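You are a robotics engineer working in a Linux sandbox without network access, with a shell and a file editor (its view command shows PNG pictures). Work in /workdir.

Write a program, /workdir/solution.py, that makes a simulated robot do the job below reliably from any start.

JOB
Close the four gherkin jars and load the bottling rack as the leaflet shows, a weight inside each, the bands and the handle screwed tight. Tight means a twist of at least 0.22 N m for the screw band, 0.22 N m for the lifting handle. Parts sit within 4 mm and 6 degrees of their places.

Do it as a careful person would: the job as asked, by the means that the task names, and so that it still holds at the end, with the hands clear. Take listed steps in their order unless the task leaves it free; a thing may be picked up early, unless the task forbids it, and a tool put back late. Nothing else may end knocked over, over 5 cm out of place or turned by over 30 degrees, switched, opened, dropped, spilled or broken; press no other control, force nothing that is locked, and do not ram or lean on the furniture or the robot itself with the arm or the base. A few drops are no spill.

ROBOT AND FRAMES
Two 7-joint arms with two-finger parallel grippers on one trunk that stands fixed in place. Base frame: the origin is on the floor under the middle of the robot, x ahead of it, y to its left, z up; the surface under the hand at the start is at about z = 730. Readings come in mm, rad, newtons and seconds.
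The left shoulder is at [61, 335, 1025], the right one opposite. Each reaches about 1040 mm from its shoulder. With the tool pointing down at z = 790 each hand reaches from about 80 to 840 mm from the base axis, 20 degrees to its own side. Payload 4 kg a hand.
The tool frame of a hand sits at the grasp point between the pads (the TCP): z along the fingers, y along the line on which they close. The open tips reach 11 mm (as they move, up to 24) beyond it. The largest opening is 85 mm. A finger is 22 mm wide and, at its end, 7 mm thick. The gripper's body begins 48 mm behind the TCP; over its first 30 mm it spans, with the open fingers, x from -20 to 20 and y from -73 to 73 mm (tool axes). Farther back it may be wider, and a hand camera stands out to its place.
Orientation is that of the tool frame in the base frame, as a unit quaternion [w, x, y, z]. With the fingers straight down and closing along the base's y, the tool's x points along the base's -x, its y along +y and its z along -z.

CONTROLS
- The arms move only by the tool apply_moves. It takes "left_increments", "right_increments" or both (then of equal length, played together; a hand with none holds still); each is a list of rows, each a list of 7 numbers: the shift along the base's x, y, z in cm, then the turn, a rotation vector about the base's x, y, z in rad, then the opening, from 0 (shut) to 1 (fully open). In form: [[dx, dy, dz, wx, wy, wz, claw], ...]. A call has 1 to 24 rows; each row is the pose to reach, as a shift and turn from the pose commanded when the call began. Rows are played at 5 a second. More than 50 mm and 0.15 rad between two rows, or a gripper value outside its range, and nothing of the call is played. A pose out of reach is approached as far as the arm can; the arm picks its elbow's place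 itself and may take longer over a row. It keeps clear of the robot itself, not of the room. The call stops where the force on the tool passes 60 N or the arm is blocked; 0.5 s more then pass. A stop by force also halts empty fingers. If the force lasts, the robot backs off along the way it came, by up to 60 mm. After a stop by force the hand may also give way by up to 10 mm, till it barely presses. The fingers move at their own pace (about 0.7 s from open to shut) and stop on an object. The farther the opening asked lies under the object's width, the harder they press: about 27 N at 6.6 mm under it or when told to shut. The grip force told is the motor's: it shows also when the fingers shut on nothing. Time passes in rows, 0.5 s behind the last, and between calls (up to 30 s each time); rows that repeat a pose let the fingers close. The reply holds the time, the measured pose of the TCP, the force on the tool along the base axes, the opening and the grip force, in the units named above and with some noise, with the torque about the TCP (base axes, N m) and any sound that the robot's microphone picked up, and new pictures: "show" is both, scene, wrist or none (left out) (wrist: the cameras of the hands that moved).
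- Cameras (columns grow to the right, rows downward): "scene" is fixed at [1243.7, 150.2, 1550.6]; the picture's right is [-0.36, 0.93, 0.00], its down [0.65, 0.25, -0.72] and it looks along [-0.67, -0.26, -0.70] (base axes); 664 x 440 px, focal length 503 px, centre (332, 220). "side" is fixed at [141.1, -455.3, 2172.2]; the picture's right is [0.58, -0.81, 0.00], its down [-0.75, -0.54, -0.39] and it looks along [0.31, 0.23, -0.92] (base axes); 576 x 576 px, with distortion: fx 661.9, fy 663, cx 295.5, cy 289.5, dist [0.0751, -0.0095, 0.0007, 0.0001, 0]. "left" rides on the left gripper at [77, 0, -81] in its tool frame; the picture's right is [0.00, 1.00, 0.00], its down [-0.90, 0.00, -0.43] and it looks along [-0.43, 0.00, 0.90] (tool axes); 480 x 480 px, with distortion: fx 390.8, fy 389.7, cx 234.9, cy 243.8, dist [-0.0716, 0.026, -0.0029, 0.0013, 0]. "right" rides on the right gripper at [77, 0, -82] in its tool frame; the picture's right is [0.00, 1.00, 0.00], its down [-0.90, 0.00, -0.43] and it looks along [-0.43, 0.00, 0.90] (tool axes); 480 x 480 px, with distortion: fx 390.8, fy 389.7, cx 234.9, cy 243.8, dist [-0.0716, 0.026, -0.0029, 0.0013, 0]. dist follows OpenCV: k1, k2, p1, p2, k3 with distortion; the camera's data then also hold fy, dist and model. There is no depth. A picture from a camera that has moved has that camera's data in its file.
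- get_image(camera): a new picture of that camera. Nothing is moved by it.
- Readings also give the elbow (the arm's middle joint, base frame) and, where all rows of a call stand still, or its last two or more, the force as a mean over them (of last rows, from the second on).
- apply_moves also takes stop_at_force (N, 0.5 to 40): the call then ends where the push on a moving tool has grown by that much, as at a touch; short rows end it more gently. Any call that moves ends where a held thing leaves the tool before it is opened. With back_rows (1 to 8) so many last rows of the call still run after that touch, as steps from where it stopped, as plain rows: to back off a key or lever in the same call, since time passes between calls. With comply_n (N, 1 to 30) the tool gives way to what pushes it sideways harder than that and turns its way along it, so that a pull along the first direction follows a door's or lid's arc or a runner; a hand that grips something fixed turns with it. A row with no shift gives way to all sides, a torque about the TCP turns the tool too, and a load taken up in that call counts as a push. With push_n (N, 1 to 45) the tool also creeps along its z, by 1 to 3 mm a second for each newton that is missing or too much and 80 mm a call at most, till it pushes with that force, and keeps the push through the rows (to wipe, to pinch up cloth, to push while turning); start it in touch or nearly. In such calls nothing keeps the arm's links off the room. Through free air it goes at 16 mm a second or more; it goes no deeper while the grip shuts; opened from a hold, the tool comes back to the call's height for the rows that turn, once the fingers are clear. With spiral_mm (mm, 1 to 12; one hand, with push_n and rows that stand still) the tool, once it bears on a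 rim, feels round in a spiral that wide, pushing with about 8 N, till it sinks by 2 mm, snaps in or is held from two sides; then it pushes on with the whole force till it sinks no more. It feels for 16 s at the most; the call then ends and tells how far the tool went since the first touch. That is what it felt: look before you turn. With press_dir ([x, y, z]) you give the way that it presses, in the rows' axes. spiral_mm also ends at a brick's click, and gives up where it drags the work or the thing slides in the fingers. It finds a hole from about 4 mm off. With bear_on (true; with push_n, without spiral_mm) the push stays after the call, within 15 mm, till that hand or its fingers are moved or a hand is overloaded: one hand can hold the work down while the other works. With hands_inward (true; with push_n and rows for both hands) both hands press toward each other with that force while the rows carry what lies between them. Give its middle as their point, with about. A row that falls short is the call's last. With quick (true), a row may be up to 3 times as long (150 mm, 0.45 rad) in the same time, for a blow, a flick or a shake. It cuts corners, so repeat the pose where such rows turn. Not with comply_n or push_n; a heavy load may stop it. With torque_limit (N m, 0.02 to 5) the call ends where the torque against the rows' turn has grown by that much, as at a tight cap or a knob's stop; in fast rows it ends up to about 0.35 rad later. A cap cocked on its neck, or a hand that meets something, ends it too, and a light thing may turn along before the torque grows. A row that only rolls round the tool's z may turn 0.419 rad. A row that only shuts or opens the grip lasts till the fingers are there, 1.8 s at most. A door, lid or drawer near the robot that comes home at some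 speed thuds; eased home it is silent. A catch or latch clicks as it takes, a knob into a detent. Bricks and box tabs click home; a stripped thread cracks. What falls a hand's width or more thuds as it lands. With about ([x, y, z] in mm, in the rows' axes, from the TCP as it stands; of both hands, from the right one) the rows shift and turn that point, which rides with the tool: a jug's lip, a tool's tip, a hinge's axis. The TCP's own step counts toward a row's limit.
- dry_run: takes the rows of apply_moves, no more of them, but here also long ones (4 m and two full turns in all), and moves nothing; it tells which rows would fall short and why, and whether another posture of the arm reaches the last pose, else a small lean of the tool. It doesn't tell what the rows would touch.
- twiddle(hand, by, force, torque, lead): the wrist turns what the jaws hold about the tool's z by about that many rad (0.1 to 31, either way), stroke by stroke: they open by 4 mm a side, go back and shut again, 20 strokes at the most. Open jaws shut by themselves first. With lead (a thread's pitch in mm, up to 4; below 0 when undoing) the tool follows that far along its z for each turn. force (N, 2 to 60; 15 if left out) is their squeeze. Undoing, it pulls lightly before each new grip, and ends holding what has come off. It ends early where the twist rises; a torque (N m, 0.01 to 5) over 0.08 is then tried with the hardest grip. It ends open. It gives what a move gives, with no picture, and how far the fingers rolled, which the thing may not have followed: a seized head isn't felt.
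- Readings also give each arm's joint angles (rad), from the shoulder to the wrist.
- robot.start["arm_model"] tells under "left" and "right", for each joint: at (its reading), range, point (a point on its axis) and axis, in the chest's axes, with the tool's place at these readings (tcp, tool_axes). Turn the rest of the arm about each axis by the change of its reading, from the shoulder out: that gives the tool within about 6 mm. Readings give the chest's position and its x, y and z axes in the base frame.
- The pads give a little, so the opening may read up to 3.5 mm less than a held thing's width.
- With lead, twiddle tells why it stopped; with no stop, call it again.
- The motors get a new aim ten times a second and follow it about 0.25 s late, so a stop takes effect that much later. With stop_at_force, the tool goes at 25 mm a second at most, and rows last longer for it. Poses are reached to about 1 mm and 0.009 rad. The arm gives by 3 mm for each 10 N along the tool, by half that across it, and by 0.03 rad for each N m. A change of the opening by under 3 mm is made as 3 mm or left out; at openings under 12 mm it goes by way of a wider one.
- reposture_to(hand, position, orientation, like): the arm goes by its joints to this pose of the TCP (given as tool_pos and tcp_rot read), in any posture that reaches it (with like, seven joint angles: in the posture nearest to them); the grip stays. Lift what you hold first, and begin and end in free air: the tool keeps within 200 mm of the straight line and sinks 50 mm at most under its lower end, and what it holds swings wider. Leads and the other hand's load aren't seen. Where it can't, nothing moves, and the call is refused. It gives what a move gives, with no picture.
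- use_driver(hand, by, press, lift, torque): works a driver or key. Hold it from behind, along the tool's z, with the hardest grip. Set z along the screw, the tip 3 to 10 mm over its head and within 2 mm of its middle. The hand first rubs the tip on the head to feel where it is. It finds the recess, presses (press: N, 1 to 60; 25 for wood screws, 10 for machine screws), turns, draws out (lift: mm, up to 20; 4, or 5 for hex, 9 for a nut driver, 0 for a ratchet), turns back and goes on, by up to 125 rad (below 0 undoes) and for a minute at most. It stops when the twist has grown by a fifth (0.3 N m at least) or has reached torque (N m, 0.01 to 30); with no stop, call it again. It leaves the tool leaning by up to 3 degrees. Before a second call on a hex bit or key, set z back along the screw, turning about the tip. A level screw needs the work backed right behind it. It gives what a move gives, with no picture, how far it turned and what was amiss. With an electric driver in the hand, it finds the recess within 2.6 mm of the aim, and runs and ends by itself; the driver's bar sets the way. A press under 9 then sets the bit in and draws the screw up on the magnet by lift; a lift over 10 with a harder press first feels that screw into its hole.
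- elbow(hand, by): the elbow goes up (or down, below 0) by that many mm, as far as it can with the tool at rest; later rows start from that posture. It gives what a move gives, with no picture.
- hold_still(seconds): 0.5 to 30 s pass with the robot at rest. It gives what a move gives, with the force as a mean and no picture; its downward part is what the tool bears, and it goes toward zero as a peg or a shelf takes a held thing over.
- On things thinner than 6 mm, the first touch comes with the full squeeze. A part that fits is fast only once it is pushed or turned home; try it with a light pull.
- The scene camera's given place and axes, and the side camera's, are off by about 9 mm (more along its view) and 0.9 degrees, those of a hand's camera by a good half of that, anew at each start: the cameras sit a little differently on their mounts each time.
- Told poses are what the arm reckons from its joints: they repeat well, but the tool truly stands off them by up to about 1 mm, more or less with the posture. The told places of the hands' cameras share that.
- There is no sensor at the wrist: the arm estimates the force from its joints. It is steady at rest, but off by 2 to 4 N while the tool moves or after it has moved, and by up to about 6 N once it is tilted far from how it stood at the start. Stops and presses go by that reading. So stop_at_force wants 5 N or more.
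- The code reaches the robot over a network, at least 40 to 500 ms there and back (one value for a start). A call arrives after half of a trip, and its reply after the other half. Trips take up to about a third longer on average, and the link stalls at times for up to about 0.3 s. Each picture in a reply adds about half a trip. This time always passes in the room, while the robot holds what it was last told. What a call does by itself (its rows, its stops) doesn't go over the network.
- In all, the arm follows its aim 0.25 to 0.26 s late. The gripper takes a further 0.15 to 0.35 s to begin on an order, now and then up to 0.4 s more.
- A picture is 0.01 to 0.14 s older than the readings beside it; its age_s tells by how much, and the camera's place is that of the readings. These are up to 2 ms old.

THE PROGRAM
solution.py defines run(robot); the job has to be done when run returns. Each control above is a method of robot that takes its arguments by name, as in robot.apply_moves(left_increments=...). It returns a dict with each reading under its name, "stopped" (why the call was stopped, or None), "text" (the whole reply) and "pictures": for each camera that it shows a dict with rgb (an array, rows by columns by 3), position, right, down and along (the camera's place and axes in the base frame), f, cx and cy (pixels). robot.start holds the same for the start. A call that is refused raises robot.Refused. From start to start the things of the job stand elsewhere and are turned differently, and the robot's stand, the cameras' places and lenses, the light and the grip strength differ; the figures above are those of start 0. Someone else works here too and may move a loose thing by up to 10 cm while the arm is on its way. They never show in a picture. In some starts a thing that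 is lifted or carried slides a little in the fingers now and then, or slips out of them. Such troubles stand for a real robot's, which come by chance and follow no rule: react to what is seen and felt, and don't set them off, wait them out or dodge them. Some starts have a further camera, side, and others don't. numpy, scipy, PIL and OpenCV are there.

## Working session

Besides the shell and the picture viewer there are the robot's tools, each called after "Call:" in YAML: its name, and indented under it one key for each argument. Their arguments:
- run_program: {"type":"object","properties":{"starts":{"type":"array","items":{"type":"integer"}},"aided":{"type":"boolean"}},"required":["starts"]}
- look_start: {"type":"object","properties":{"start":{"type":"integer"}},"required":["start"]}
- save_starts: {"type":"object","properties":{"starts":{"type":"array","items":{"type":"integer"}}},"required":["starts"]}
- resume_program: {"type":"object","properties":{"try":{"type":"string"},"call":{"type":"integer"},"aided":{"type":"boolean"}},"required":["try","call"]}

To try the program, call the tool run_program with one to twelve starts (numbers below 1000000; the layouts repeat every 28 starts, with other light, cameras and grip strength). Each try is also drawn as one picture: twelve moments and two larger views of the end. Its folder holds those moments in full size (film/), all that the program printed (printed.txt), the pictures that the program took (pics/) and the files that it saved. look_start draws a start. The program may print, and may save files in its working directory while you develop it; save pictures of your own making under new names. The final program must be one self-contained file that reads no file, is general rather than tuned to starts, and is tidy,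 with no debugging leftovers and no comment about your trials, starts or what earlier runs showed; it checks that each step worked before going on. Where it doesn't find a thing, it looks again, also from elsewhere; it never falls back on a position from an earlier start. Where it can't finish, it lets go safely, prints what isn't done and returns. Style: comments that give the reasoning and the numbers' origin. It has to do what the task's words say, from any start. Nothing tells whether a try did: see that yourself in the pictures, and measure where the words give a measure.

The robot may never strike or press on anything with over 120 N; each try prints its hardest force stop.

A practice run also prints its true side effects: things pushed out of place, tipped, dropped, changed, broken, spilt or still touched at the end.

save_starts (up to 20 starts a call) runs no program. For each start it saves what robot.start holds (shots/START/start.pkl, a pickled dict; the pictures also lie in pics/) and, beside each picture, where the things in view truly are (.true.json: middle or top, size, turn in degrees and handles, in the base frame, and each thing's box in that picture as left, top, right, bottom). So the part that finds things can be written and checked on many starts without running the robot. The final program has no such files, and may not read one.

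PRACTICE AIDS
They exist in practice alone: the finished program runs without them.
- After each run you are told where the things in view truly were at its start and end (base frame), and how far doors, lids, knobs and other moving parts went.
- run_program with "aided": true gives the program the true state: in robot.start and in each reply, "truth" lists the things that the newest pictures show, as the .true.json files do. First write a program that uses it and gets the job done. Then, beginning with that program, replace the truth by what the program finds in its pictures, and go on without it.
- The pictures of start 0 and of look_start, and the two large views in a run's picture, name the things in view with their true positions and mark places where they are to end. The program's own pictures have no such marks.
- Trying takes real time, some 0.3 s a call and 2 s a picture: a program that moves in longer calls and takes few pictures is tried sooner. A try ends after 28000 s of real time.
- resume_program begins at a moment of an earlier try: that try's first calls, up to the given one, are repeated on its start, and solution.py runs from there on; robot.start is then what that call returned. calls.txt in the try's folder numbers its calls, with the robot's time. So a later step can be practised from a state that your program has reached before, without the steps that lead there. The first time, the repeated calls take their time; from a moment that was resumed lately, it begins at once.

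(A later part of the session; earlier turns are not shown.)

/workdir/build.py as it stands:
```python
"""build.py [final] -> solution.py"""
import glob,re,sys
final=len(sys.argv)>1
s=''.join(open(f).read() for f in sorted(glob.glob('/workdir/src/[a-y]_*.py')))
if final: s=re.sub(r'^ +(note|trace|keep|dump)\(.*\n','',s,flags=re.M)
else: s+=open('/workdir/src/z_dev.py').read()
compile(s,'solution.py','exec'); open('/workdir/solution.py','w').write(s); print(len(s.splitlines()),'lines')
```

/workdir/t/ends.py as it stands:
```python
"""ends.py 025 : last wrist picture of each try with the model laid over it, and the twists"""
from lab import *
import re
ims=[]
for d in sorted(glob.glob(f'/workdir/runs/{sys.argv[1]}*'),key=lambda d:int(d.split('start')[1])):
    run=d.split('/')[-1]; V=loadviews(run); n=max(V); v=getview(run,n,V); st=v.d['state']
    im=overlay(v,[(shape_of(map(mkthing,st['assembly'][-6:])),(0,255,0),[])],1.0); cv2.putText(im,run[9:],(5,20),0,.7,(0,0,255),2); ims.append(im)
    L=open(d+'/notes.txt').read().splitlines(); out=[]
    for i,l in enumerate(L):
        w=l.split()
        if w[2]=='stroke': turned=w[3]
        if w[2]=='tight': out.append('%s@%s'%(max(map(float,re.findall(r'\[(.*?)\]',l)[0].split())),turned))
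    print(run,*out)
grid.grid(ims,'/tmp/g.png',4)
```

Call:
run_program:
  starts: [1029,1014,1017,1020,1021,1022,1025]

```text
start 1029: the program ran to its end; ended at 1148 s after 430 calls; force stops 0; side effects: none; picture: runs/027_start1029/film.png
truly, at the start (base frame, mm): bottling rack middle [604.0, -151.0, 799.0], turned -91.0 degrees; square gherkin jar middle [762.0, 28.0, 775.0], turned 14.0 degrees; pickle weight middle [426.0, 47.0, 740.0], turned -14.0 degrees; glass lid middle [435.0, -69.0, 736.0], turned 40.0 degrees; square gherkin jar middle [690.0, 120.0, 775.0], turned -8.0 degrees; pickle weight middle [645.0, -11.0, 740.0], turned 42.0 degrees; glass lid middle [528.0, 127.0, 736.0], turned -71.0 degrees; square gherkin jar middle [521.0, -15.0, 775.0], turned 83.0 degrees; pickle weight middle [729.0, 212.0, 740.0], turned 71.0 degrees; glass lid middle [755.0, 322.0, 736.0], turned -60.0 degrees; square gherkin jar middle [636.0, 285.0, 775.0], turned 8.0 degrees; pickle weight middle [536.0, 249.0, 740.0], turned -108.0 degrees; glass lid middle [434.0, 235.0, 736.0], turned -74.0 degrees; hold-down ring middle [450.0, -422.0, 739.0], turned -84.0 degrees; screw band middle [811.0, -85.0, 741.0], turned 144.0 degrees; screw band middle [592.0, -340.0, 741.0], turned -84.0 degrees
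truly, at the end (base frame, mm): bottling rack middle [490.0, -100.0, 799.0], turned -92.0 degrees; square gherkin jar middle [441.0, -146.0, 782.0], turned -2.0 degrees; pickle weight middle [444.0, -52.0, 809.0], turned -10.0 degrees; glass lid middle [539.0, -56.0, 827.0], turned -45.0 degrees; square gherkin jar middle [445.0, -51.0, 782.0], turned -2.0 degrees; pickle weight middle [440.0, -146.0, 809.0], turned 86.0 degrees; glass lid middle [535.0, -148.0, 827.0], turned -40.0 degrees; square gherkin jar middle [536.0, -149.0, 782.0], turned 178.0 degrees; pickle weight middle [535.0, -148.0, 809.0], turned 144.0 degrees; glass lid middle [441.0, -146.0, 827.0], turned -54.0 degrees; square gherkin jar middle [539.0, -56.0, 782.0], turned -92.0 degrees; pickle weight middle [539.0, -55.0, 809.0], turned 152.0 degrees; glass lid middle [446.0, -52.0, 827.0], turned -106.0 degrees; hold-down ring middle [490.0, -101.0, 845.0], turned -91.0 degrees; screw band middle [445.0, -51.0, 824.0], turned -70.0 degrees; screw band middle [536.0, -149.0, 824.0], turned 98.0 degrees
Setback: the rack isn't where it was
Setback: the fingers didn't get hold of the jar
The band is tight after 1.6 turns: 0.81 N m.
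The band is tight after 1.6 turns: 0.78 N m.
The band is tight after 1.6 turns: 0.77 N m.
The band is tight after 1.6 turns: 0.70 N m.
The handle is tight after 4.1 turns: 0.69 N m.
The rack is loaded, with the bands and the handle tight.

start 1014: the program ran to its end; ended at 976 s after 334 calls; force stops 0; side effects: none; picture: runs/027_start1014/film.png
truly, at the start (base frame, mm): bottling rack middle [629.0, 1.0, 799.0], turned -166.0 degrees; square gherkin jar middle [557.0, 220.0, 775.0], turned -149.0 degrees; pickle weight middle [804.0, 168.0, 740.0], turned 73.0 degrees; glass lid middle [462.0, 260.0, 736.0], turned -179.0 degrees; square gherkin jar middle [700.0, 230.0, 775.0], turned -3.0 degrees; pickle weight middle [481.0, 345.0, 740.0], turned -8.0 degrees; glass lid middle [635.0, 355.0, 736.0], turned -91.0 degrees; square gherkin jar middle [821.0, 428.0, 775.0], turned 129.0 degrees; pickle weight middle [784.0, 326.0, 740.0], turned 76.0 degrees; glass lid middle [505.0, 420.0, 736.0], turned 151.0 degrees; square gherkin jar middle [720.0, 496.0, 775.0], turned -56.0 degrees; pickle weight middle [580.0, 483.0, 740.0], turned -69.0 degrees; glass lid middle [704.0, 350.0, 736.0], turned -175.0 degrees; hold-down ring middle [667.0, -520.0, 739.0], turned -43.0 degrees; screw band middle [800.0, 66.0, 741.0], turned 102.0 degrees; screw band middle [495.0, -296.0, 741.0], turned -87.0 degrees
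truly, at the end (base frame, mm): bottling rack middle [571.0, 0.0, 799.0], turned -166.0 degrees; square gherkin jar middle [604.0, 58.0, 782.0], turned 105.0 degrees; pickle weight middle [537.0, -57.0, 809.0], turned 108.0 degrees; glass lid middle [514.0, 34.0, 827.0], turned 158.0 degrees; square gherkin jar middle [514.0, 34.0, 782.0], turned 15.0 degrees; pickle weight middle [604.0, 58.0, 809.0], turned -98.0 degrees; glass lid middle [628.0, -34.0, 827.0], turned -64.0 degrees; square gherkin jar middle [537.0, -57.0, 782.0], turned 105.0 degrees; pickle weight middle [629.0, -36.0, 809.0], turned 167.0 degrees; glass lid middle [604.0, 58.0, 827.0], turned 51.0 degrees; square gherkin jar middle [629.0, -35.0, 782.0], turned -76.0 degrees; pickle weight middle [514.0, 34.0, 809.0], turned -113.0 degrees; glass lid middle [537.0, -57.0, 827.0], turned -145.0 degrees; hold-down ring middle [571.0, 0.0, 845.0], turned 14.0 degrees; screw band middle [514.0, 34.0, 824.0], turned -107.0 degrees; screw band middle [629.0, -35.0, 824.0], turned 149.0 degrees
The band is tight after 1.6 turns: 0.66 N m.
The band is tight after 1.5 turns: 0.59 N m.
The band is tight after 1.5 turns: 0.64 N m.
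The band is tight after 1.6 turns: 0.76 N m.
The handle is tight after 4.1 turns: 0.70 N m.
The rack is loaded, with the bands and the handle tight.

start 1017: the program ran to its end; ended at 1042 s after 376 calls; force stops 0; side effects: none; picture: runs/027_start1017/film.png
truly, at the start (base frame, mm): bottling rack middle [613.0, -12.0, 799.0], turned -89.0 degrees; square gherkin jar middle [441.0, -82.0, 775.0], turned 86.0 degrees; pickle weight middle [513.0, 139.0, 740.0], turned 45.0 degrees; glass lid middle [573.0, 264.0, 736.0], turned 130.0 degrees; square gherkin jar middle [768.0, -23.0, 775.0], turned 75.0 degrees; pickle weight middle [416.0, 316.0, 740.0], turned -31.0 degrees; glass lid middle [784.0, 105.0, 736.0], turned -39.0 degrees; square gherkin jar middle [461.0, 64.0, 775.0], turned 98.0 degrees; pickle weight middle [421.0, -16.0, 740.0], turned 13.0 degrees; glass lid middle [477.0, 460.0, 736.0], turned -9.0 degrees; square gherkin jar middle [786.0, 304.0, 775.0], turned -95.0 degrees; pickle weight middle [418.0, 215.0, 740.0], turned 155.0 degrees; glass lid middle [545.0, 353.0, 736.0], turned -173.0 degrees; hold-down ring middle [469.0, -433.0, 739.0], turned 89.0 degrees; screw band middle [418.0, -221.0, 741.0], turned 154.0 degrees; screw band middle [630.0, -186.0, 741.0], turned 95.0 degrees
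truly, at the end (base frame, mm): bottling rack middle [569.0, 0.0, 799.0], turned -89.0 degrees; square gherkin jar middle [523.0, -47.0, 782.0], turned -179.0 degrees; pickle weight middle [617.0, -47.0, 809.0], turned 178.0 degrees; glass lid middle [616.0, -47.0, 827.0], turned -142.0 degrees; square gherkin jar middle [616.0, -46.0, 782.0], turned 90.0 degrees; pickle weight middle [523.0, 47.0, 809.0], turned -61.0 degrees; glass lid middle [523.0, -46.0, 827.0], turned -14.0 degrees; square gherkin jar middle [522.0, 47.0, 782.0], turned 91.0 degrees; pickle weight middle [523.0, -47.0, 809.0], turned 70.0 degrees; glass lid middle [522.0, 47.0, 827.0], turned -58.0 degrees; square gherkin jar middle [616.0, 47.0, 782.0], turned -180.0 degrees; pickle weight middle [617.0, 48.0, 809.0], turned 60.0 degrees; glass lid middle [616.0, 48.0, 827.0], turned 82.0 degrees; hold-down ring middle [569.0, 1.0, 845.0], turned 90.0 degrees; screw band middle [523.0, -47.0, 824.0], turned 38.0 degrees; screw band middle [616.0, 47.0, 824.0], turned -128.0 degrees
Setback: the jar is no longer where it was
The band is tight after 1.5 turns: 0.73 N m.
The band is tight after 1.6 turns: 1.13 N m.
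The band is tight after 1.5 turns: 1.30 N m.
The band is tight after 1.5 turns: 0.76 N m.
The handle is tight after 4.0 turns: 0.49 N m.
The rack is loaded, with the bands and the handle tight.

start 1020: the program ran to its end; ended at 970 s after 367 calls; force stops 0; side effects: none; picture: runs/027_start1020/film.png
truly, at the start (base frame, mm): bottling rack middle [660.0, -100.0, 799.0], turned -90.0 degrees; square gherkin jar middle [620.0, 83.0, 775.0], turned -121.0 degrees; pickle weight middle [834.0, -35.0, 740.0], turned -78.0 degrees; glass lid middle [802.0, -150.0, 736.0], turned -60.0 degrees; square gherkin jar middle [859.0, 95.0, 775.0], turned 146.0 degrees; pickle weight middle [544.0, 288.0, 740.0], turned -166.0 degrees; glass lid middle [707.0, 101.0, 736.0], turned 172.0 degrees; square gherkin jar middle [727.0, 384.0, 775.0], turned -105.0 degrees; pickle weight middle [509.0, 218.0, 740.0], turned 6.0 degrees; glass lid middle [833.0, 210.0, 736.0], turned 98.0 degrees; square gherkin jar middle [532.0, 107.0, 775.0], turned 82.0 degrees; pickle weight middle [591.0, 197.0, 740.0], turned -7.0 degrees; glass lid middle [743.0, 176.0, 736.0], turned -99.0 degrees; hold-down ring middle [494.0, -530.0, 739.0], turned 111.0 degrees; screw band middle [503.0, -91.0, 741.0], turned -106.0 degrees; screw band middle [669.0, -399.0, 741.0], turned -105.0 degrees
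truly, at the end (base frame, mm): bottling rack middle [520.0, -59.0, 799.0], turned -90.0 degrees; square gherkin jar middle [473.0, -13.0, 782.0], turned 180.0 degrees; pickle weight middle [472.0, -106.0, 809.0], turned -61.0 degrees; glass lid middle [567.0, -108.0, 827.0], turned 29.0 degrees; square gherkin jar middle [472.0, -107.0, 782.0], turned 180.0 degrees; pickle weight middle [566.0, -13.0, 809.0], turned 90.0 degrees; glass lid middle [566.0, -13.0, 827.0], turned 93.0 degrees; square gherkin jar middle [566.0, -107.0, 782.0], turned -90.0 degrees; pickle weight middle [473.0, -13.0, 809.0], turned -24.0 degrees; glass lid middle [472.0, -108.0, 827.0], turned 120.0 degrees; square gherkin jar middle [567.0, -12.0, 782.0], turned 90.0 degrees; pickle weight middle [566.0, -108.0, 809.0], turned 80.0 degrees; glass lid middle [474.0, -14.0, 827.0], turned -129.0 degrees; hold-down ring middle [520.0, -59.0, 845.0], turned 90.0 degrees; screw band middle [566.0, -107.0, 824.0], turned 72.0 degrees; screw band middle [567.0, -12.0, 824.0], turned 70.0 degrees
The band is tight after 1.6 turns: 0.75 N m.
The band is tight after 1.5 turns: 0.79 N m.
The band is tight after 1.5 turns: 0.79 N m.
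The band is tight after 1.6 turns: 0.69 N m.
The handle is tight after 4.1 turns: 0.62 N m.
The rack is loaded, with the bands and the handle tight.

start 1021: the program ran to its end; ended at 984 s after 363 calls; force stops 0; side effects: none; picture: runs/027_start1021/film.png
truly, at the start (base frame, mm): bottling rack middle [552.0, -122.0, 799.0], turned 91.0 degrees; square gherkin jar middle [711.0, -171.0, 775.0], turned -156.0 degrees; pickle weight middle [519.0, 180.0, 740.0], turned 24.0 degrees; glass lid middle [528.0, 19.0, 736.0], turned 39.0 degrees; square gherkin jar middle [837.0, 26.0, 775.0], turned 70.0 degrees; pickle weight middle [501.0, 266.0, 740.0], turned 100.0 degrees; glass lid middle [571.0, 349.0, 736.0], turned -26.0 degrees; square gherkin jar middle [739.0, 204.0, 775.0], turned 48.0 degrees; pickle weight middle [876.0, 312.0, 740.0], turned 166.0 degrees; glass lid middle [624.0, 88.0, 736.0], turned 19.0 degrees; square gherkin jar middle [476.0, 367.0, 775.0], turned -143.0 degrees; pickle weight middle [862.0, 203.0, 740.0], turned 9.0 degrees; glass lid middle [607.0, 163.0, 736.0], turned 5.0 degrees; hold-down ring middle [507.0, -446.0, 739.0], turned 139.0 degrees; screw band middle [532.0, -295.0, 741.0], turned -157.0 degrees; screw band middle [673.0, -304.0, 741.0], turned -60.0 degrees
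truly, at the end (base frame, mm): bottling rack middle [521.0, -61.0, 799.0], turned 89.0 degrees; square gherkin jar middle [566.0, -110.0, 782.0], turned -91.0 degrees; pickle weight middle [475.0, -13.0, 809.0], turned -46.0 degrees; glass lid middle [476.0, -14.0, 827.0], turned 36.0 degrees; square gherkin jar middle [472.0, -107.0, 782.0], turned 89.0 degrees; pickle weight middle [568.0, -15.0, 809.0], turned 1.0 degrees; glass lid middle [569.0, -16.0, 827.0], turned -129.0 degrees; square gherkin jar middle [568.0, -16.0, 782.0], turned -1.0 degrees; pickle weight middle [472.0, -107.0, 809.0], turned -177.0 degrees; glass lid middle [471.0, -107.0, 827.0], turned 58.0 degrees; square gherkin jar middle [475.0, -14.0, 782.0], turned 179.0 degrees; pickle weight middle [567.0, -109.0, 809.0], turned 92.0 degrees; glass lid middle [566.0, -109.0, 827.0], turned 41.0 degrees; hold-down ring middle [520.0, -62.0, 845.0], turned 179.0 degrees; screw band middle [566.0, -110.0, 824.0], turned 23.0 degrees; screw band middle [568.0, -16.0, 824.0], turned 104.0 degrees
The band is tight after 1.5 turns: 0.90 N m.
The band is tight after 1.6 turns: 0.61 N m.
The band is tight after 1.6 turns: 0.61 N m.
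The band is tight after 1.6 turns: 0.42 N m.
The handle is tight after 4.0 turns: 0.61 N m.
The rack is loaded, with the bands and the handle tight.

start 1022: the program ran to its end; ended at 1008 s after 383 calls; force stops 0; side effects: none; picture: runs/027_start1022/film.png
truly, at the start (base frame, mm): bottling rack middle [705.0, -103.0, 799.0], turned -84.0 degrees; square gherkin jar middle [739.0, 256.0, 775.0], turned 58.0 degrees; pickle weight middle [610.0, 387.0, 740.0], turned -177.0 degrees; glass lid middle [659.0, 55.0, 736.0], turned 153.0 degrees; square gherkin jar middle [842.0, 234.0, 775.0], turned -6.0 degrees; pickle weight middle [698.0, 432.0, 740.0], turned -72.0 degrees; glass lid middle [487.0, 46.0, 736.0], turned -52.0 degrees; square gherkin jar middle [936.0, 61.0, 775.0], turned 173.0 degrees; pickle weight middle [540.0, 396.0, 740.0], turned -21.0 degrees; glass lid middle [742.0, 343.0, 736.0], turned 43.0 degrees; square gherkin jar middle [628.0, 226.0, 775.0], turned -54.0 degrees; pickle weight middle [532.0, 312.0, 740.0], turned -141.0 degrees; glass lid middle [580.0, 115.0, 736.0], turned -120.0 degrees; hold-down ring middle [581.0, -529.0, 739.0], turned -100.0 degrees; screw band middle [590.0, -290.0, 741.0], turned -104.0 degrees; screw band middle [758.0, -311.0, 741.0], turned 39.0 degrees
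truly, at the end (base frame, mm): bottling rack middle [581.0, 0.0, 799.0], turned -83.0 degrees; square gherkin jar middle [529.0, 40.0, 782.0], turned 98.0 degrees; pickle weight middle [634.0, -41.0, 809.0], turned -96.0 degrees; glass lid middle [623.0, 52.0, 827.0], turned 36.0 degrees; square gherkin jar middle [633.0, -40.0, 782.0], turned 7.0 degrees; pickle weight middle [540.0, -54.0, 809.0], turned -58.0 degrees; glass lid middle [530.0, 40.0, 827.0], turned -60.0 degrees; square gherkin jar middle [540.0, -53.0, 782.0], turned -172.0 degrees; pickle weight middle [622.0, 53.0, 809.0], turned -128.0 degrees; glass lid middle [633.0, -40.0, 827.0], turned 62.0 degrees; square gherkin jar middle [623.0, 52.0, 782.0], turned -83.0 degrees; pickle weight middle [529.0, 40.0, 809.0], turned -177.0 degrees; glass lid middle [540.0, -54.0, 827.0], turned -86.0 degrees; hold-down ring middle [581.0, 1.0, 845.0], turned -83.0 degrees; screw band middle [633.0, -40.0, 824.0], turned 86.0 degrees; screw band middle [623.0, 52.0, 824.0], turned -155.0 degrees
The band is tight after 1.6 turns: 0.67 N m.
The band is tight after 1.5 turns: 0.69 N m.
The band is tight after 1.5 turns: 0.61 N m.
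The band is tight after 1.6 turns: 0.57 N m.
The handle is tight after 4.0 turns: 0.61 N m.
The rack is loaded, with the bands and the handle tight.

start 1025: the program ran to its end; ended at 1208 s after 370 calls; force stops 0; side effects: none; picture: runs/027_start1025/film.png
truly, at the start (base frame, mm): bottling rack middle [820.0, 32.0, 799.0], turned -147.0 degrees; square gherkin jar middle [759.0, 260.0, 775.0], turned 4.0 degrees; pickle weight middle [622.0, -91.0, 740.0], turned -111.0 degrees; glass lid middle [565.0, 131.0, 736.0], turned 148.0 degrees; square gherkin jar middle [495.0, 248.0, 775.0], turned 1.0 degrees; pickle weight middle [495.0, 98.0, 740.0], turned -6.0 degrees; glass lid middle [674.0, 207.0, 736.0], turned -123.0 degrees; square gherkin jar middle [614.0, 529.0, 775.0], turned -155.0 degrees; pickle weight middle [533.0, 378.0, 740.0], turned -167.0 degrees; glass lid middle [786.0, 394.0, 736.0], turned -2.0 degrees; square gherkin jar middle [661.0, 387.0, 775.0], turned -138.0 degrees; pickle weight middle [557.0, 28.0, 740.0], turned 86.0 degrees; glass lid middle [523.0, 458.0, 736.0], turned -14.0 degrees; hold-down ring middle [531.0, -371.0, 739.0], turned -66.0 degrees; screw band middle [640.0, 32.0, 741.0], turned 146.0 degrees; screw band middle [731.0, -267.0, 741.0], turned -47.0 degrees
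truly, at the end (base frame, mm): bottling rack middle [602.0, -1.0, 799.0], turned -156.0 degrees; square gherkin jar middle [578.0, -63.0, 782.0], turned 24.0 degrees; pickle weight middle [664.0, -24.0, 809.0], turned 7.0 degrees; glass lid middle [664.0, -25.0, 827.0], turned 159.0 degrees; square gherkin jar middle [627.0, 61.0, 782.0], turned -66.0 degrees; pickle weight middle [578.0, -63.0, 809.0], turned 80.0 degrees; glass lid middle [541.0, 23.0, 827.0], turned -136.0 degrees; square gherkin jar middle [541.0, 23.0, 782.0], turned -156.0 degrees; pickle weight middle [628.0, 60.0, 809.0], turned 115.0 degrees; glass lid middle [578.0, -63.0, 827.0], turned 38.0 degrees; square gherkin jar middle [664.0, -26.0, 782.0], turned -156.0 degrees; pickle weight middle [541.0, 22.0, 809.0], turned 77.0 degrees; glass lid middle [626.0, 60.0, 827.0], turned -103.0 degrees; hold-down ring middle [602.0, -1.0, 845.0], turned -66.0 degrees; screw band middle [627.0, 61.0, 824.0], turned -178.0 degrees; screw band middle [541.0, 23.0, 824.0], turned 128.0 degrees
The band is tight after 1.6 turns: 0.65 N m.
The band is tight after 1.6 turns: 0.75 N m.
The band is tight after 1.6 turns: 0.80 N m.
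The band is tight after 1.5 turns: 0.66 N m.
The handle is tight after 4.1 turns: 0.70 N m.
The rack is loaded, with the bands and the handle tight.
```

```bash
cd /workdir; export PYTHONPATH=$PYTHONPATH:/workdir; python3 t/rep.py 027 | grep -v "not tight" | cut -c1-140; echo; grep -hoE "\['[^]]*'\]$" runs/02[4-7]*/trace.txt | sed -E 's/[-0-9.]+/#/g' | sort | uniq -c | sort -rn | head -8 | cut -c1-200; grep -il crack runs/02[4-7]*/*.txt; grep -B1 -E " tight.*1\.[1-9]" runs/02[4-7]*/notes.txt | cut -d/ -f2- | sed 's/  */ /g' | cut -c1-130; python3 t/ends.py 027 >/dev/null
```

```text
== 027_start1014 {'look': 0.63, 'rack': 0.6, 'load': 0.52, 'placed': 0.44, 'down': 0.65} leans [0, 12, 24, 50]
   66 227 load jar 0.52 [ 0.1 -0.5 0. ] 0.0 slid 0.59 [ 0.7 -0.5 -1.5] True
== 027_start1017 {'look': 0.23, 'down': 0.62, 'rack': 0.54, 'load': 0.48, 'placed': 0.42} leans [0, 12, 24, 50]
   86 262 look jar left 0.23 [697.7 166.6] [-2.5 7.5] -8.8 lean 0 merit 7.3
   86 262 HITCH the jar is no longer where it was
   135 409 load weight 0.54 [-1.9 0.3 0. ] 0.0 slid 0.61 [ 0.5 0.4 -4.9] True
== 027_start1020 {'look': 0.6, 'down': 0.64, 'rack': 0.57, 'load': 0.52, 'placed': 0.43} leans [0, 12, 24, 50]
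== 027_start1021 {'look': 0.59, 'down': 0.6, 'rack': 0.56, 'load': 0.46, 'placed': 0.43} leans [0, 24, 50]
   116 344 down weight 0.7 [0.1 6.4] 0.0
== 027_start1022 {'look': 0.6, 'down': 0.59, 'rack': 0.53, 'load': 0.47, 'placed': 0.34} leans [0, 12, 24, 45, 50]
   341 865 down handle 0.64 [ 0.7 -4.7] 0.6
== 027_start1025 {'look': 0.61, 'down': 0.6, 'rack': 0.55, 'load': 0.47, 'placed': 0.36} leans [0, 12, 24, 50]
   62 210 rack 0.62 [ 9.34 -4.52] -3.23
   140 472 load weight 0.62 [-1.9 0.1 0. ] -0.0 slid 0.68 [-0.4 0.1 -3.5] True
== 027_start1029 {'look': 0.53, 'down': 0.54, 'rack': 0.2, 'load': 0.44, 'placed': 0.42} leans [0, 12, 24, 50]
   65 184 rack 0.2 [-3.14 4.58] -1.38
   65 184 HITCH the rack isn't where it was
   118 339 look jar left 0.58 [689.1 119.5] [-3.4 -4.2] -9.5 lean 0 merit 5.9
   120 347 HITCH the fingers didn't get hold of the jar
   250 706 load band 0.72 [-0.2 -0.3 0. ] 0.0 slid 0.77 [-0.8 -0.3 1. ] False
   251 708 insert band (-47, -47) try 0 proud 11.8
   252 710 load band 0.61 [-0.5 -0.2 0. ] 0.0 slid 0.71 [-1.3 0. 1.3] True
   380 1008 down handle 0.75 [4.8 0.7] 0.5

027_start1017/notes.txt-234 663 stroke 9.77 of 8.98 True 0.05 53.3 838.6
027_start1017/notes.txt:238 667 tight [ 0. -0.02 0.05 0.49 1.13] 53.3
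--
027_start1017/notes.txt-267 746 stroke 9.73 of 8.98 True 0.12 53.3 838.5
027_start1017/notes.txt:272 750 tight [0. 0.01 0.08 0.02 0.5 1.3 ] 53.3
```

View /tmp/g.png

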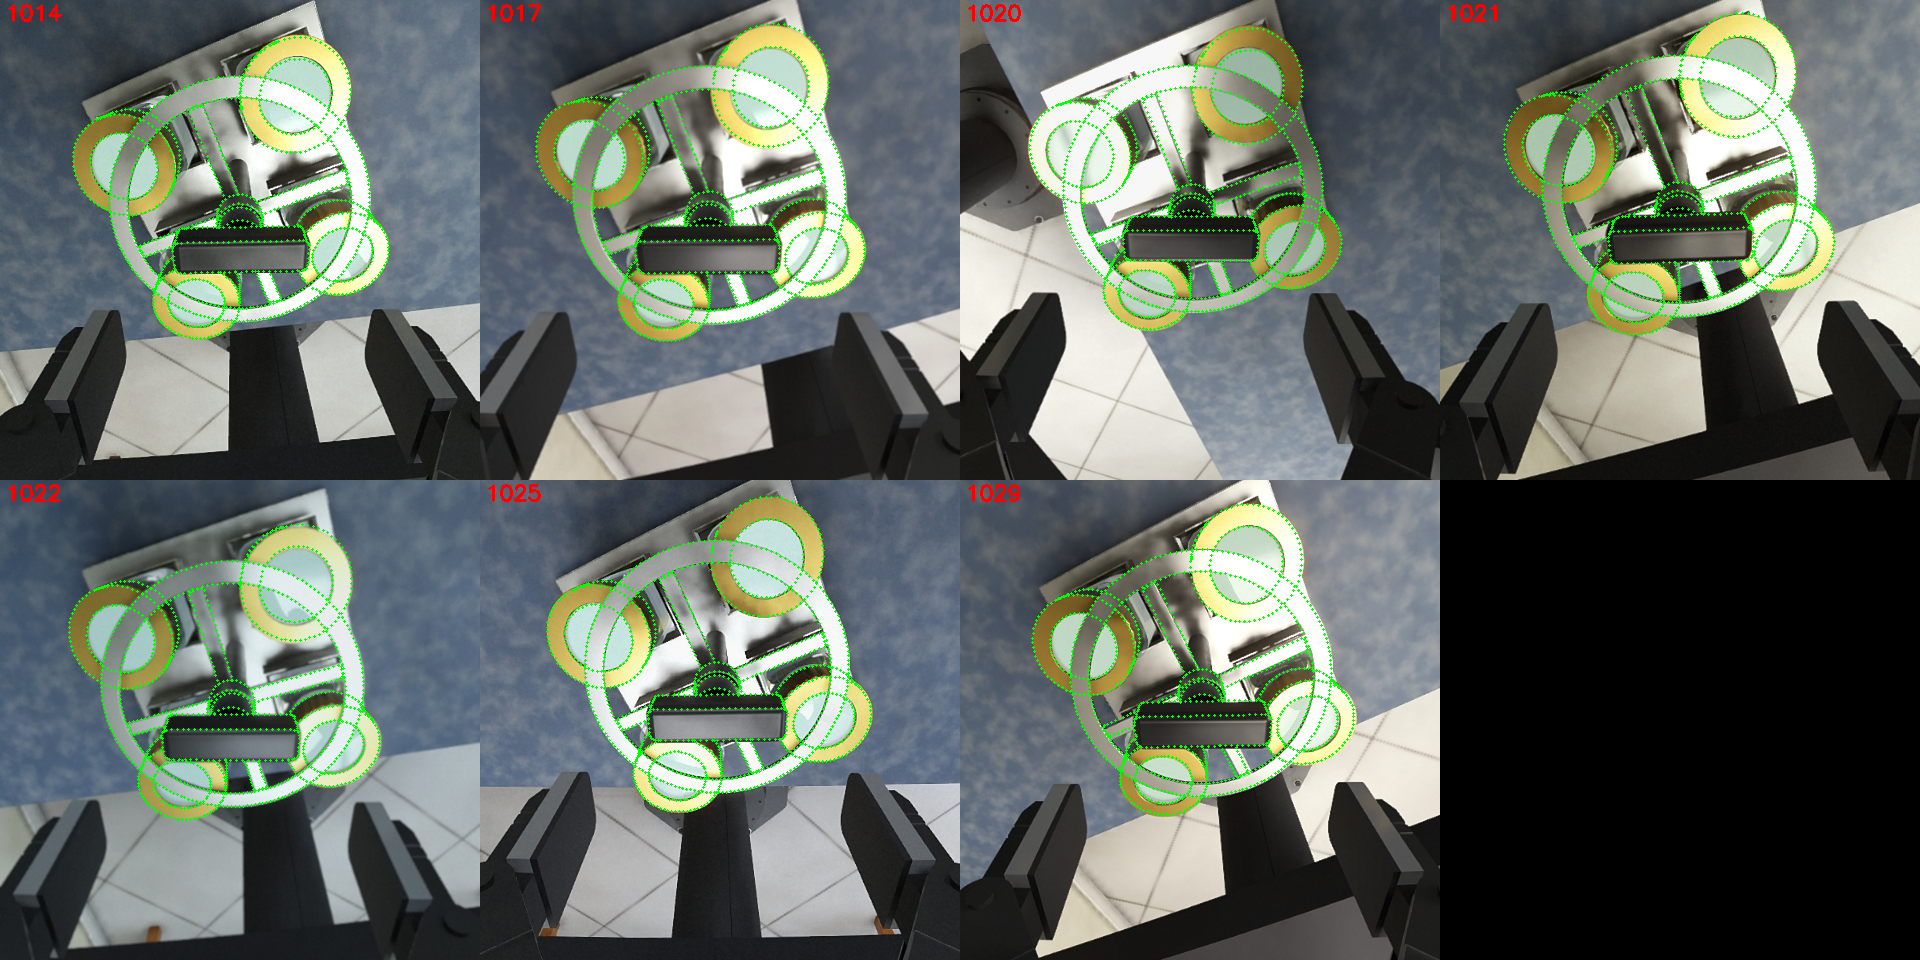

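```bash
cd /workdir; ls; ls src t; wc -l src/*.py; ls runs | tail -12
```

```text
build.py
cal0.py
cam.py
dev.py
eng0.py
explib.py
grid.py
lab.py
meas.py
mont.py
mounts.pkl
pics
runs
scenes
shots
solution.py
src
start0
summ.py
t
src:
a_head.py
b_shapes.py
b_sparts.py
c_view.py
d_calibrate.py
d_fit.py
d_map.py
e_arm.py
f_plan.py
g_scene.py
h_job.py
z_dev.py

t:
cal.py
cover.py
crop.py
dbg.py
ends.py
ev_cast.py
ev_conf.py
ev_find.py
ev_find2.py
ev_handle.py
ev_hang.py
ev_hang2.py
ev_jar.py
ev_load.py
ev_lying.py
ev_seat.py
exp.sh
fake.py
lint.py
mem.py
mkscenes.py
model.py
prof.py
q.py
rep.py
routes.py
rz.py
slides.py
slips.py
sub.py
sv.py
t1.py
t2.py
t3.py
tight.py
tr.py
tune.py
   22 src/a_head.py
  130 src/b_shapes.py
  147 src/b_sparts.py
  129 src/c_view.py
   64 src/d_calibrate.py
   83 src/d_fit.py
   99 src/d_map.py
  167 src/e_arm.py
  136 src/f_plan.py
  191 src/g_scene.py
  587 src/h_job.py
   31 src/z_dev.py
 1786 total
026_start1011
026_start1012
026_start1029
026_start1034
026_start1035
027_start1014
027_start1017
027_start1020
027_start1021
027_start1022
027_start1025
027_start1029
```

```bash
cd /workdir; python3 build.py final && python3 t/lint.py; wc -l solution.py; sed -n 1,420p solution.py
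```

```text
1732 lines
1732 solution.py
"""Closes four gherkin jars and loads the bottling rack, in the order that the leaflet shows.

The hand cameras do all the seeing. Each first finds its true mount from the table's pattern; their
pictures are then laid onto one map, where the parts are found by colour and fitted by their edges.
The rack is brought within reach of both hands, and one hand at a time fetches a part, measures it
against its place in one picture, lowers it in and checks it. Bands and handle are screwed down until
the wrist feels well over the twist that is asked for. After any setback, the hand puts down what it
holds, looks over the table anew, and goes on from what it sees there.

Lengths are in mm and angles in rad, unless said otherwise. The base frame is the robot's.
"""

import itertools
from dataclasses import dataclass

import cv2
import numpy as np
from scipy import ndimage, optimize, sparse
from scipy.sparse.csgraph import dijkstra
from scipy.spatial.transform import Rotation

TABLE = 730.0       # the height of its top, from the robot's description


# ---------------------------------------------------------------- geometry

def turn(axis, angle):
    """The matrix of a turn about the x (0), y (1) or z (2) axis."""
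    return Rotation.from_rotvec(np.eye(3)[axis] * angle).as_matrix()


def wrap(angle, period=2 * np.pi):
    return (angle + period / 2) % period - period / 2


def unit(angle):
    return np.array([np.cos(angle), np.sin(angle)])


def bearing(vector):
    return np.arctan2(vector[1], vector[0])


def apart(a, b):
    """The level distance between two points."""
    return float(np.hypot(a[0] - b[0], a[1] - b[1]))


class Pose:
    """A place p and the matrix R whose columns are the axes."""

    def __init__(self, p=(0, 0, 0), R=None):
        self.p = np.array(p, float)
        self.R = np.eye(3) if R is None else np.array(R, float)

    @staticmethod
    def level(xy, yaw=0.0, z=TABLE):
        return Pose([xy[0], xy[1], z], turn(2, yaw))

    def __call__(self, points):
        return np.asarray(points, float) @ self.R.T + self.p

    def __matmul__(self, other):
        return Pose(self(other.p), self.R @ other.R)

    def inverse(self):
        return Pose(-self.R.T @ self.p, self.R.T)

    @property
    def yaw(self):
        return bearing((self.R[1, 1], -self.R[0, 1]))

    @property
    def lean(self):
        return float(np.arccos(np.clip(self.R[2, 2], -1, 1)))


class Prism:
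    """A rectangle with round corners (a circle at the extreme), drawn up along z.

    A prism of no height is a mere line on a surface and hides nothing.
    """

    def __init__(self, half_x, half_y, corner, low, high, gap=2.5):
        points, normals = [], []
        for k, signs in enumerate(((1, 1), (-1, 1), (-1, -1), (1, -1))):
            centre = np.multiply(signs, (half_x - corner, half_y - corner))
            count = max(4, int(np.ceil(corner * np.pi / 2 / gap))) if corner else 0
            for i in range(count):
                normals.append(unit((k + (i + 0.5) / count) * np.pi / 2))
                points.append(centre + corner * normals[-1])
            out, along = unit((k + 1) * np.pi / 2), unit((k + 2) * np.pi / 2)
            length = 2 * ((half_x, half_y)[k % 2] - corner)
            count = int(np.ceil(length / gap))
            for i in range(count):
                normals.append(out)
                points.append(centre + corner * out + along * length * (i + 0.5) / count)
        self.points, self.normals = np.array(points), np.array(normals)
        self.low, self.high, self.gap = low, high, gap
        _, first = np.unique(self.normals.round(4) + 0.0, axis=0, return_index=True)
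        self.faces = np.vstack([np.c_[self.normals[first], np.zeros(len(first))], [[0, 0, 1], [0, 0, -1]]])
        self.offsets = np.r_[(self.normals * self.points).sum(1)[first], high, -low]

    def rim(self, z):
        return np.c_[self.points, np.full(len(self.points), float(z))]

    def edges(self, eye):
        """Points on the edges that face the eye, and the edges' directions there."""
        facing = ((eye[:2] - self.points) * self.normals).sum(1) > 0
        along = np.c_[-self.normals[:, 1], self.normals[:, 0], np.zeros(len(facing))]
        if self.low == self.high:
            return self.rim(self.high), along
        top, foot = facing | (eye[2] > self.high), facing | (eye[2] < self.low)
        points, ways = [self.rim(self.high)[top], self.rim(self.low)[foot]], [along[top], along[foot]]
        heights = np.arange(self.low + self.gap / 2, self.high, self.gap)
        for i in np.flatnonzero(facing != np.roll(facing, 1)):
            points.append(np.c_[np.tile((self.points[i] + self.points[i - 1]) / 2, (len(heights), 1)), heights])
            ways.append(np.tile([0.0, 0.0, 1.0], (len(heights), 1)))
        return np.vstack(points), np.vstack(ways)

    def hides(self, points, eye, grow):
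        """Whether the line from each point to the eye passes through the prism."""
        if self.low == self.high:
            return np.zeros(len(points), bool)
        room = self.offsets + grow - points @ self.faces.T
        rate = (eye - points) @ self.faces.T
        share = room / np.where(np.abs(rate) < 1e-9, 1e-9, rate)
        enter = np.where(rate <= -1e-9, share, 0).max(1)
        leave = np.where(rate > -1e-9, share, 1).min(1)
        return enter < leave


def block(half_x, half_y, corner, low, high, at=(0, 0)):
    """A shape is a list of prisms, each with its pose. This one has a single prism."""
    return [(Prism(half_x, half_y, corner, low, high), Pose([*at, 0]))]


def disc(radius, low, high):
    return block(radius, radius, radius, low, high)


def placed(shape, pose):
    return [(prism, pose @ own) for prism, own in shape]


def hidden(points, eye, shape, grow=-0.3):
    """Which points lie behind the shape. It is shrunk a little, so as not to hide its own edges."""
    mask = np.zeros(len(points), bool)
    for prism, pose in shape:
        back = pose.inverse()
        mask |= prism.hides(back(points), back(eye), grow)
    return mask


# ---------------------------------------------------------------- the parts
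# Sizes are in mm, measured in close pictures; heights count from a part's own foot.
# A shape follows the outline that a camera sees, which lies a little inside rounded edges.

@dataclass(frozen=True)
class Grip:
    height: float           # of the line that is pinched
    depth: float            # how far the fingers reach below that line
    hold: float             # how far the part can slide before they lose that face
    width: float
    opening: float          # on the way in and out
    flats: tuple = None     # the turns at which the fingers meet flats; None if round
    ahead: float = 0.0      # of the part's origin, along its x

    @property
    def tips(self):
        return self.height - self.depth


@dataclass(eq=False)
class Kind:
    name: str
    shape: list
    bulk: list              # upright cylinders that hold it: x, y, radius, top
    period: float           # the turn after which it looks the same; 0 if round
    colour: str
    patch: tuple            # a ring of that colour: inner and outer radius, height
    radius: float           # beyond this the table shows
    grip: Grip
    other_grip: Grip = None     # for fetching it, where the first doesn't get at it
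    standing: "Kind" = None     # for a part on its side: the same part upright,
    on_side: Pose = None        # and that one's pose in this one's frame

    @property
    def grips(self):
        return [grip for grip in (self.grip, self.other_grip) if grip]

    @property
    def height(self):
        return max(top for _, _, _, top in self.bulk)

    @property
    def lift(self):
        """It is carried this high: should it slip out, it falls little, yet the fingers don't drag it along."""
        return max(self.height - self.grip.tips + 4, 15)


def lying(kind, middle, rest, bulk, patch, radius, *grips):
    """A part on its side, its foot toward x and its axis `rest` over the table, `middle` up from the foot."""
    pose = Pose([middle, 0, rest], turn(1, -QUARTER))
    return Kind(kind.name, placed(kind.shape, pose), bulk, 2 * np.pi, kind.colour, patch, radius, *grips,
                standing=kind, on_side=pose)


QUARTER = np.pi / 2
POCKETS = [(47, 47), (47, -47), (-47, -47), (-47, 47)]
RACK = Kind(
    "rack",
    block(90, 90, 0, 0, 6.5) + disc(8, 6.5, 106) + disc(4, 106, 138)
    + [part for at in POCKETS
       for part in block(29.75, 29.75, 0, 6.5, 28.5, at) + block(27.5, 27.5, 0, 28.5, 28.5, at)],
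    [(0, 0, 8, 138)] + [(*at, 42, 28.5) for at in POCKETS]
    + [(x, y, 42, 7) for x in (-60, 0, 60) for y in (-60, 0, 60)],
    QUARTER, "any", (0, 86, 15), 127, Grip(92, 13, 27, 16, 50))
# The fingers' links would meet the jar's rim if the tips reached lower than 36 mm.
JAR = Kind(
    "jar", block(26, 26, 14.5, 3, 59) + disc(23.5, 62, 89.5) + disc(20.6, 89.5, 89.5), [(0, 0, 31, 62), (0, 0, 24, 90)],
    QUARTER, "green", (0, 22, 50), 31,
    Grip(50, 10, 19, 52, 70, tuple(np.arange(4) * QUARTER)), Grip(78, 14, 25, 47, 68))
WEIGHT = Kind(
    "weight", disc(19, 2.5, 6.5) + disc(6.3, 6.5, 20), [(0, 0, 19, 6.5), (0, 0, 7, 20)],
    0, "pale", (0, 17, 6.5), 19, Grip(15, 7, 12, 14, 32))
LID = Kind(
    "lid", disc(23.3, 6.5, 12), [(0, 0, 23.5, 12)],
    0, "pale", (19, 23, 12), 23.5, Grip(9, 7, 10, 47, 62))
BAND = Kind(
    "band", disc(27, 0.5, 22) + disc(17.7, 22, 22), [(0, 0, 27.5, 22)],
    0, "gold", (19, 26.5, 22), 27.5, Grip(14, 10, 18, 55, 70))
# The ring's hub has eight flats, which lie between the spokes.
RING = Kind(
    "ring",
    disc(70.5, 3, 3) + disc(60.8, 3, 3) + block(60, 3.8, 0, 3, 3) + block(3.8, 60, 0, 3, 3)
    + disc(12, 3, 18) + disc(4.5, 18, 18),
    [(0, 0, 71, 3), (0, 0, 12, 18)],
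    QUARTER, "grey", (62, 70, 3), 71, Grip(12, 7, 13, 22, 44, tuple((np.arange(8) + 0.5) * QUARTER / 2)))
# The handle's bar runs along y, and the fingers take it by the ends.
HANDLE = Kind(
    "handle", disc(10.5, 1, 19) + block(7.3, 29, 3, 19, 35), [(0, y, 12, 36) for y in (-20, 0, 20)],
    np.pi, "dark", (0, 9, 36), 31, Grip(27, 15, 23, 60, 74, (0, np.pi)))
LYING_HANDLE = lying(
    HANDLE, 27, 10.5, [(0, y, 12, 19) for y in (-20, 0, 20)] + [(17, 0, 13, 21)], (0, 12, 14), 31,
    Grip(10.5, 7.5, 15, 60, 74, (0, np.pi)), Grip(10.5, 7.5, 15, 36, 52, (QUARTER, -QUARTER), 9))
# A jar lies only after a fall. It is taken near its shoulder, where the palm stays clear of its rim.
LYING_JAR = lying(
    JAR, 36, 26, [(-32, 0, 30, 50), (-8, 0, 30, 52), (16, 0, 33, 52)], (0, 20, 30), 58,
    Grip(28, 12, 20, 52, 70, (0, np.pi), -10))
# Where a part may stand or lie, the likelier comes first.
POSTURES = {"jar": [JAR, LYING_JAR], "handle": [LYING_HANDLE, HANDLE]}


@dataclass(eq=False)
class Thing:
    kind: Kind
    pose: Pose

    @property
    def shape(self):
        return placed(self.kind.shape, self.pose)

    @property
    def top(self):
        return self.bulk[:, 3].max()

    @property
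    def bulk(self):
        """Its cylinders in the base frame."""
        own = np.array(self.kind.bulk, float)
        tops = self.pose(own[:, [0, 1, 3]])
        return np.c_[tops[:, :2], own[:, 2], tops[:, 2]]


def shape_of(things):
    return [part for thing in things for part in thing.shape]


@dataclass(frozen=True)
class Seat:
    """Where a kind goes in the rack. The heights are those of its foot over the table."""
    kind: Kind
    places: list
    entry: float            # here it would land on a rim if it were off centre
    lowest: float           # this far it is lowered
    final: float            # here it ends, after falling or being screwed down
    release: float          # the opening that frees it without touching anything else
    press: float = 4        # it is sent this much farther, so as to touch down for sure
    lead: float = 0         # its thread's pitch


# The leaflet's order. The neck stops the fingers, so a weight and a lid slide the last bit down it alone.
SEATS = [Seat(JAR, POCKETS, 28.5, 7, 7, 60),
         Seat(WEIGHT, POCKETS, 97, 83.5, 69, 20, press=0),
         Seat(LID, POCKETS, 97, 93.5, 91, 56, press=0),
         Seat(BAND, POCKETS, 103, 88, 83, 63, lead=3.5),
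         Seat(RING, [(0, 0)], 138, 106, 106, 40),
         Seat(HANDLE, [(0, 0)], 138, 130, 124, 76, lead=1.5)]


# ---------------------------------------------------------------- pictures

def tip_reach(opening):
    """How far the fingertips stand beyond the grasp point: they swing on links 57.5 mm long."""
    return np.sqrt(57.5 ** 2 - (opening / 2 - 5.5) ** 2) - 33


def finger_boxes(opening):
    """One finger as boxes in the tool's frame (tip, pad, knuckle, links), each as its x, y and z spans."""
    face, tip = opening / 2, tip_reach(opening)
    return [((-11, 11), (face, face + 7), (tip - 6, tip)),
            ((-11, 11), (face, face + 13), (tip - 38, tip - 6)),
            ((-14, 14), (face + 4, face + 24), (tip - 45, tip - 28)),
            ((-19, 19), (face + 4, face + 33), (-46, tip - 40))]


def sample(image, pixels):
    """The image's values at a 2-d array of pixels; zero outside it."""
    return cv2.remap(np.asarray(image, np.float32), np.asarray(pixels, np.float32), None, cv2.INTER_LINEAR)


class View:
    """A hand camera's picture with its geometry.

    `mount` corrects the camera's told pose: a shift along its axes in mm, then a
    rotation vector in 1/200 rad (about a mm at the working distance).
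    """

    def __init__(self, picture, tool, opening, mount):
        self.rgb = np.asarray(picture["rgb"], np.uint8)
        self.tool, self.opening = tool, opening
        axes = np.array([picture["right"], picture["down"], picture["along"]], float).T
        self.told = Pose(picture["position"], Rotation.from_matrix(axes).as_matrix())
        self.focal = np.array([picture["f"], picture.get("fy", picture["f"])], float)
        self.centre = np.array([picture["cx"], picture["cy"]], float)
        self.distortion = np.array(picture.get("dist", [0] * 5), float)
        rgb = self.rgb.astype(np.float32)
        logs = np.log(cv2.GaussianBlur(rgb, (0, 0), 1.5) + 4)
        red, green, blue = logs.transpose(2, 0, 1)
        self.tone = np.dstack([blue - red, green - (red + blue) / 2, logs.mean(2)])
        # Products of the slopes of log colour give an edge's strength across any direction.
        logs = np.log(cv2.GaussianBlur(rgb, (0, 0), 0.9) + 0.6 * np.median(rgb) + 1)
        across, down = cv2.Sobel(logs, -1, 1, 0) / 8, cv2.Sobel(logs, -1, 0, 1) / 8
        self.slopes = np.dstack([(across * across).sum(2), 2 * (across * down).sum(2), (down * down).sum(2)])
        self.remount(mount)
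        self.mask_fingers()
        self.colours = {}

    def mask_fingers(self):
        """Marks as open the pixels that the hand's own fingers don't cover."""
        self.open = np.pad(np.ones(np.subtract(self.rgb.shape[:2], 6), np.float32), 3)
        for side, box in itertools.product((-1, 1), finger_boxes(self.opening)):
            self.cover(self.tool(np.array(list(itertools.product(*box))) * (1, side, 1)))

    def cover(self, points):
        """Leaves out the pixels in and just around the outline of these points."""
        outline = cv2.convexHull(self.project(points).round().astype(np.int32))
        cv2.fillConvexPoly(self.open, outline, 0)
        cv2.polylines(self.open, [outline], True, 0, 7)

    def sort_colours(self, cast):
        """Sorts the pixels by how they differ from the table, whose blueness and greenness are `cast`.

        The table is a greyish blue: plain grey is about 0.25 less blue, in log colour.
        """
        blueness, greenness = (self.tone[..., :2] - cast).transpose(2, 0, 1)
        # Overexposed metal is white whatever its colour and the camera's cast; the table is never that bright.
        glare = self.rgb.min(2) > 215
        table = (blueness > -0.11) & (np.abs(greenness) < 0.035) & ~glare & (self.open > 0)
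        light = self.tone[..., 2] - np.median(self.tone[..., 2][table] if table.any() else self.tone[..., 2])
        table &= np.abs(light - 0.05) < 0.65
        table = cv2.medianBlur(table.astype(np.uint8), 5) > 0
        gold = blueness < -0.52
        other = ~table & ~gold
        masks = {"table": table, "any": ~table, "gold": gold | glare, "pale": other & (light > 0.3),
                 "green": other & (greenness > 0.05) & (light < 0.45),
                 "grey": other & (greenness < 0.065), "dark": other & (greenness < 0.065) & (light < 0.1)}
        self.colours = {name: mask & (self.open > 0) for name, mask in masks.items()}

    def remount(self, mount):
        self.pose = self.told @ Pose(mount[:3], Rotation.from_rotvec(mount[3:] / 200).as_matrix())
        self.eye = self.pose.p

    def project(self, points):
        local = (np.asarray(points, float) - self.eye) @ self.pose.R
        # The clip keeps points far outside the picture from folding back into it.
        flat = np.clip(local[..., :2] / np.maximum(local[..., 2:], 1e-3), -1.3, 1.3)
        x, y = flat[..., 0], flat[..., 1]
        k1, k2, p1, p2, k3 = self.distortion
        r = x * x + y * y
        gain = 1 + r * (k1 + r * (k2 + r * k3))
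        bent = np.stack([x * gain + 2 * p1 * x * y + p2 * (r + 2 * x * x),
                         y * gain + p1 * (r + 2 * y * y) + 2 * p2 * x * y], -1)
        return bent * self.focal + self.centre

    def project_map(self, cells, z):
        """The pixels of a level grid. Only every fourth cell is projected, to save time and memory."""
        coarse = cv2.resize(cells, None, fx=0.25, fy=0.25, interpolation=cv2.INTER_AREA)
        pixels = self.project(np.dstack([coarse, np.full(coarse.shape[:2], z)]))
        return cv2.resize(pixels.astype(np.float32), cells.shape[1::-1])

    def hit(self, pixels, z):
        """Where the rays through the pixels meet the level plane at z."""
        flat = (np.asarray(pixels, float).reshape(-1, 1, 2) - self.centre) / self.focal
        flat = cv2.undistortPoints(flat, np.eye(3), self.distortion).reshape(-1, 2)
        rays = np.c_[flat, np.ones(len(flat))] @ self.pose.R.T
        return self.eye + rays * (z - self.eye[2]) / rays[:, 2:]

    def share(self, colour, points):
        return sample(self.colours[colour], self.project(points)[None]).mean()

    def lightness(self, points):
        """By how much three quarters of the points are lighter than the picture's median, in log colour."""
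        return np.percentile(sample(self.tone, self.project(points)[None])[0, :, 2], 25) - np.median(self.tone[..., 2])

    def edge_strength(self, pixels, normals):
        """From 0 to 1, for rows of pixels and each row's direction; a slope of 6 % a pixel counts half."""
        weights = np.c_[normals[:, 0] ** 2, normals[:, 0] * normals[:, 1], normals[:, 1] ** 2]
        slope = np.sqrt(np.maximum((sample(self.slopes, pixels) * weights[:, None]).sum(2), 0))
```

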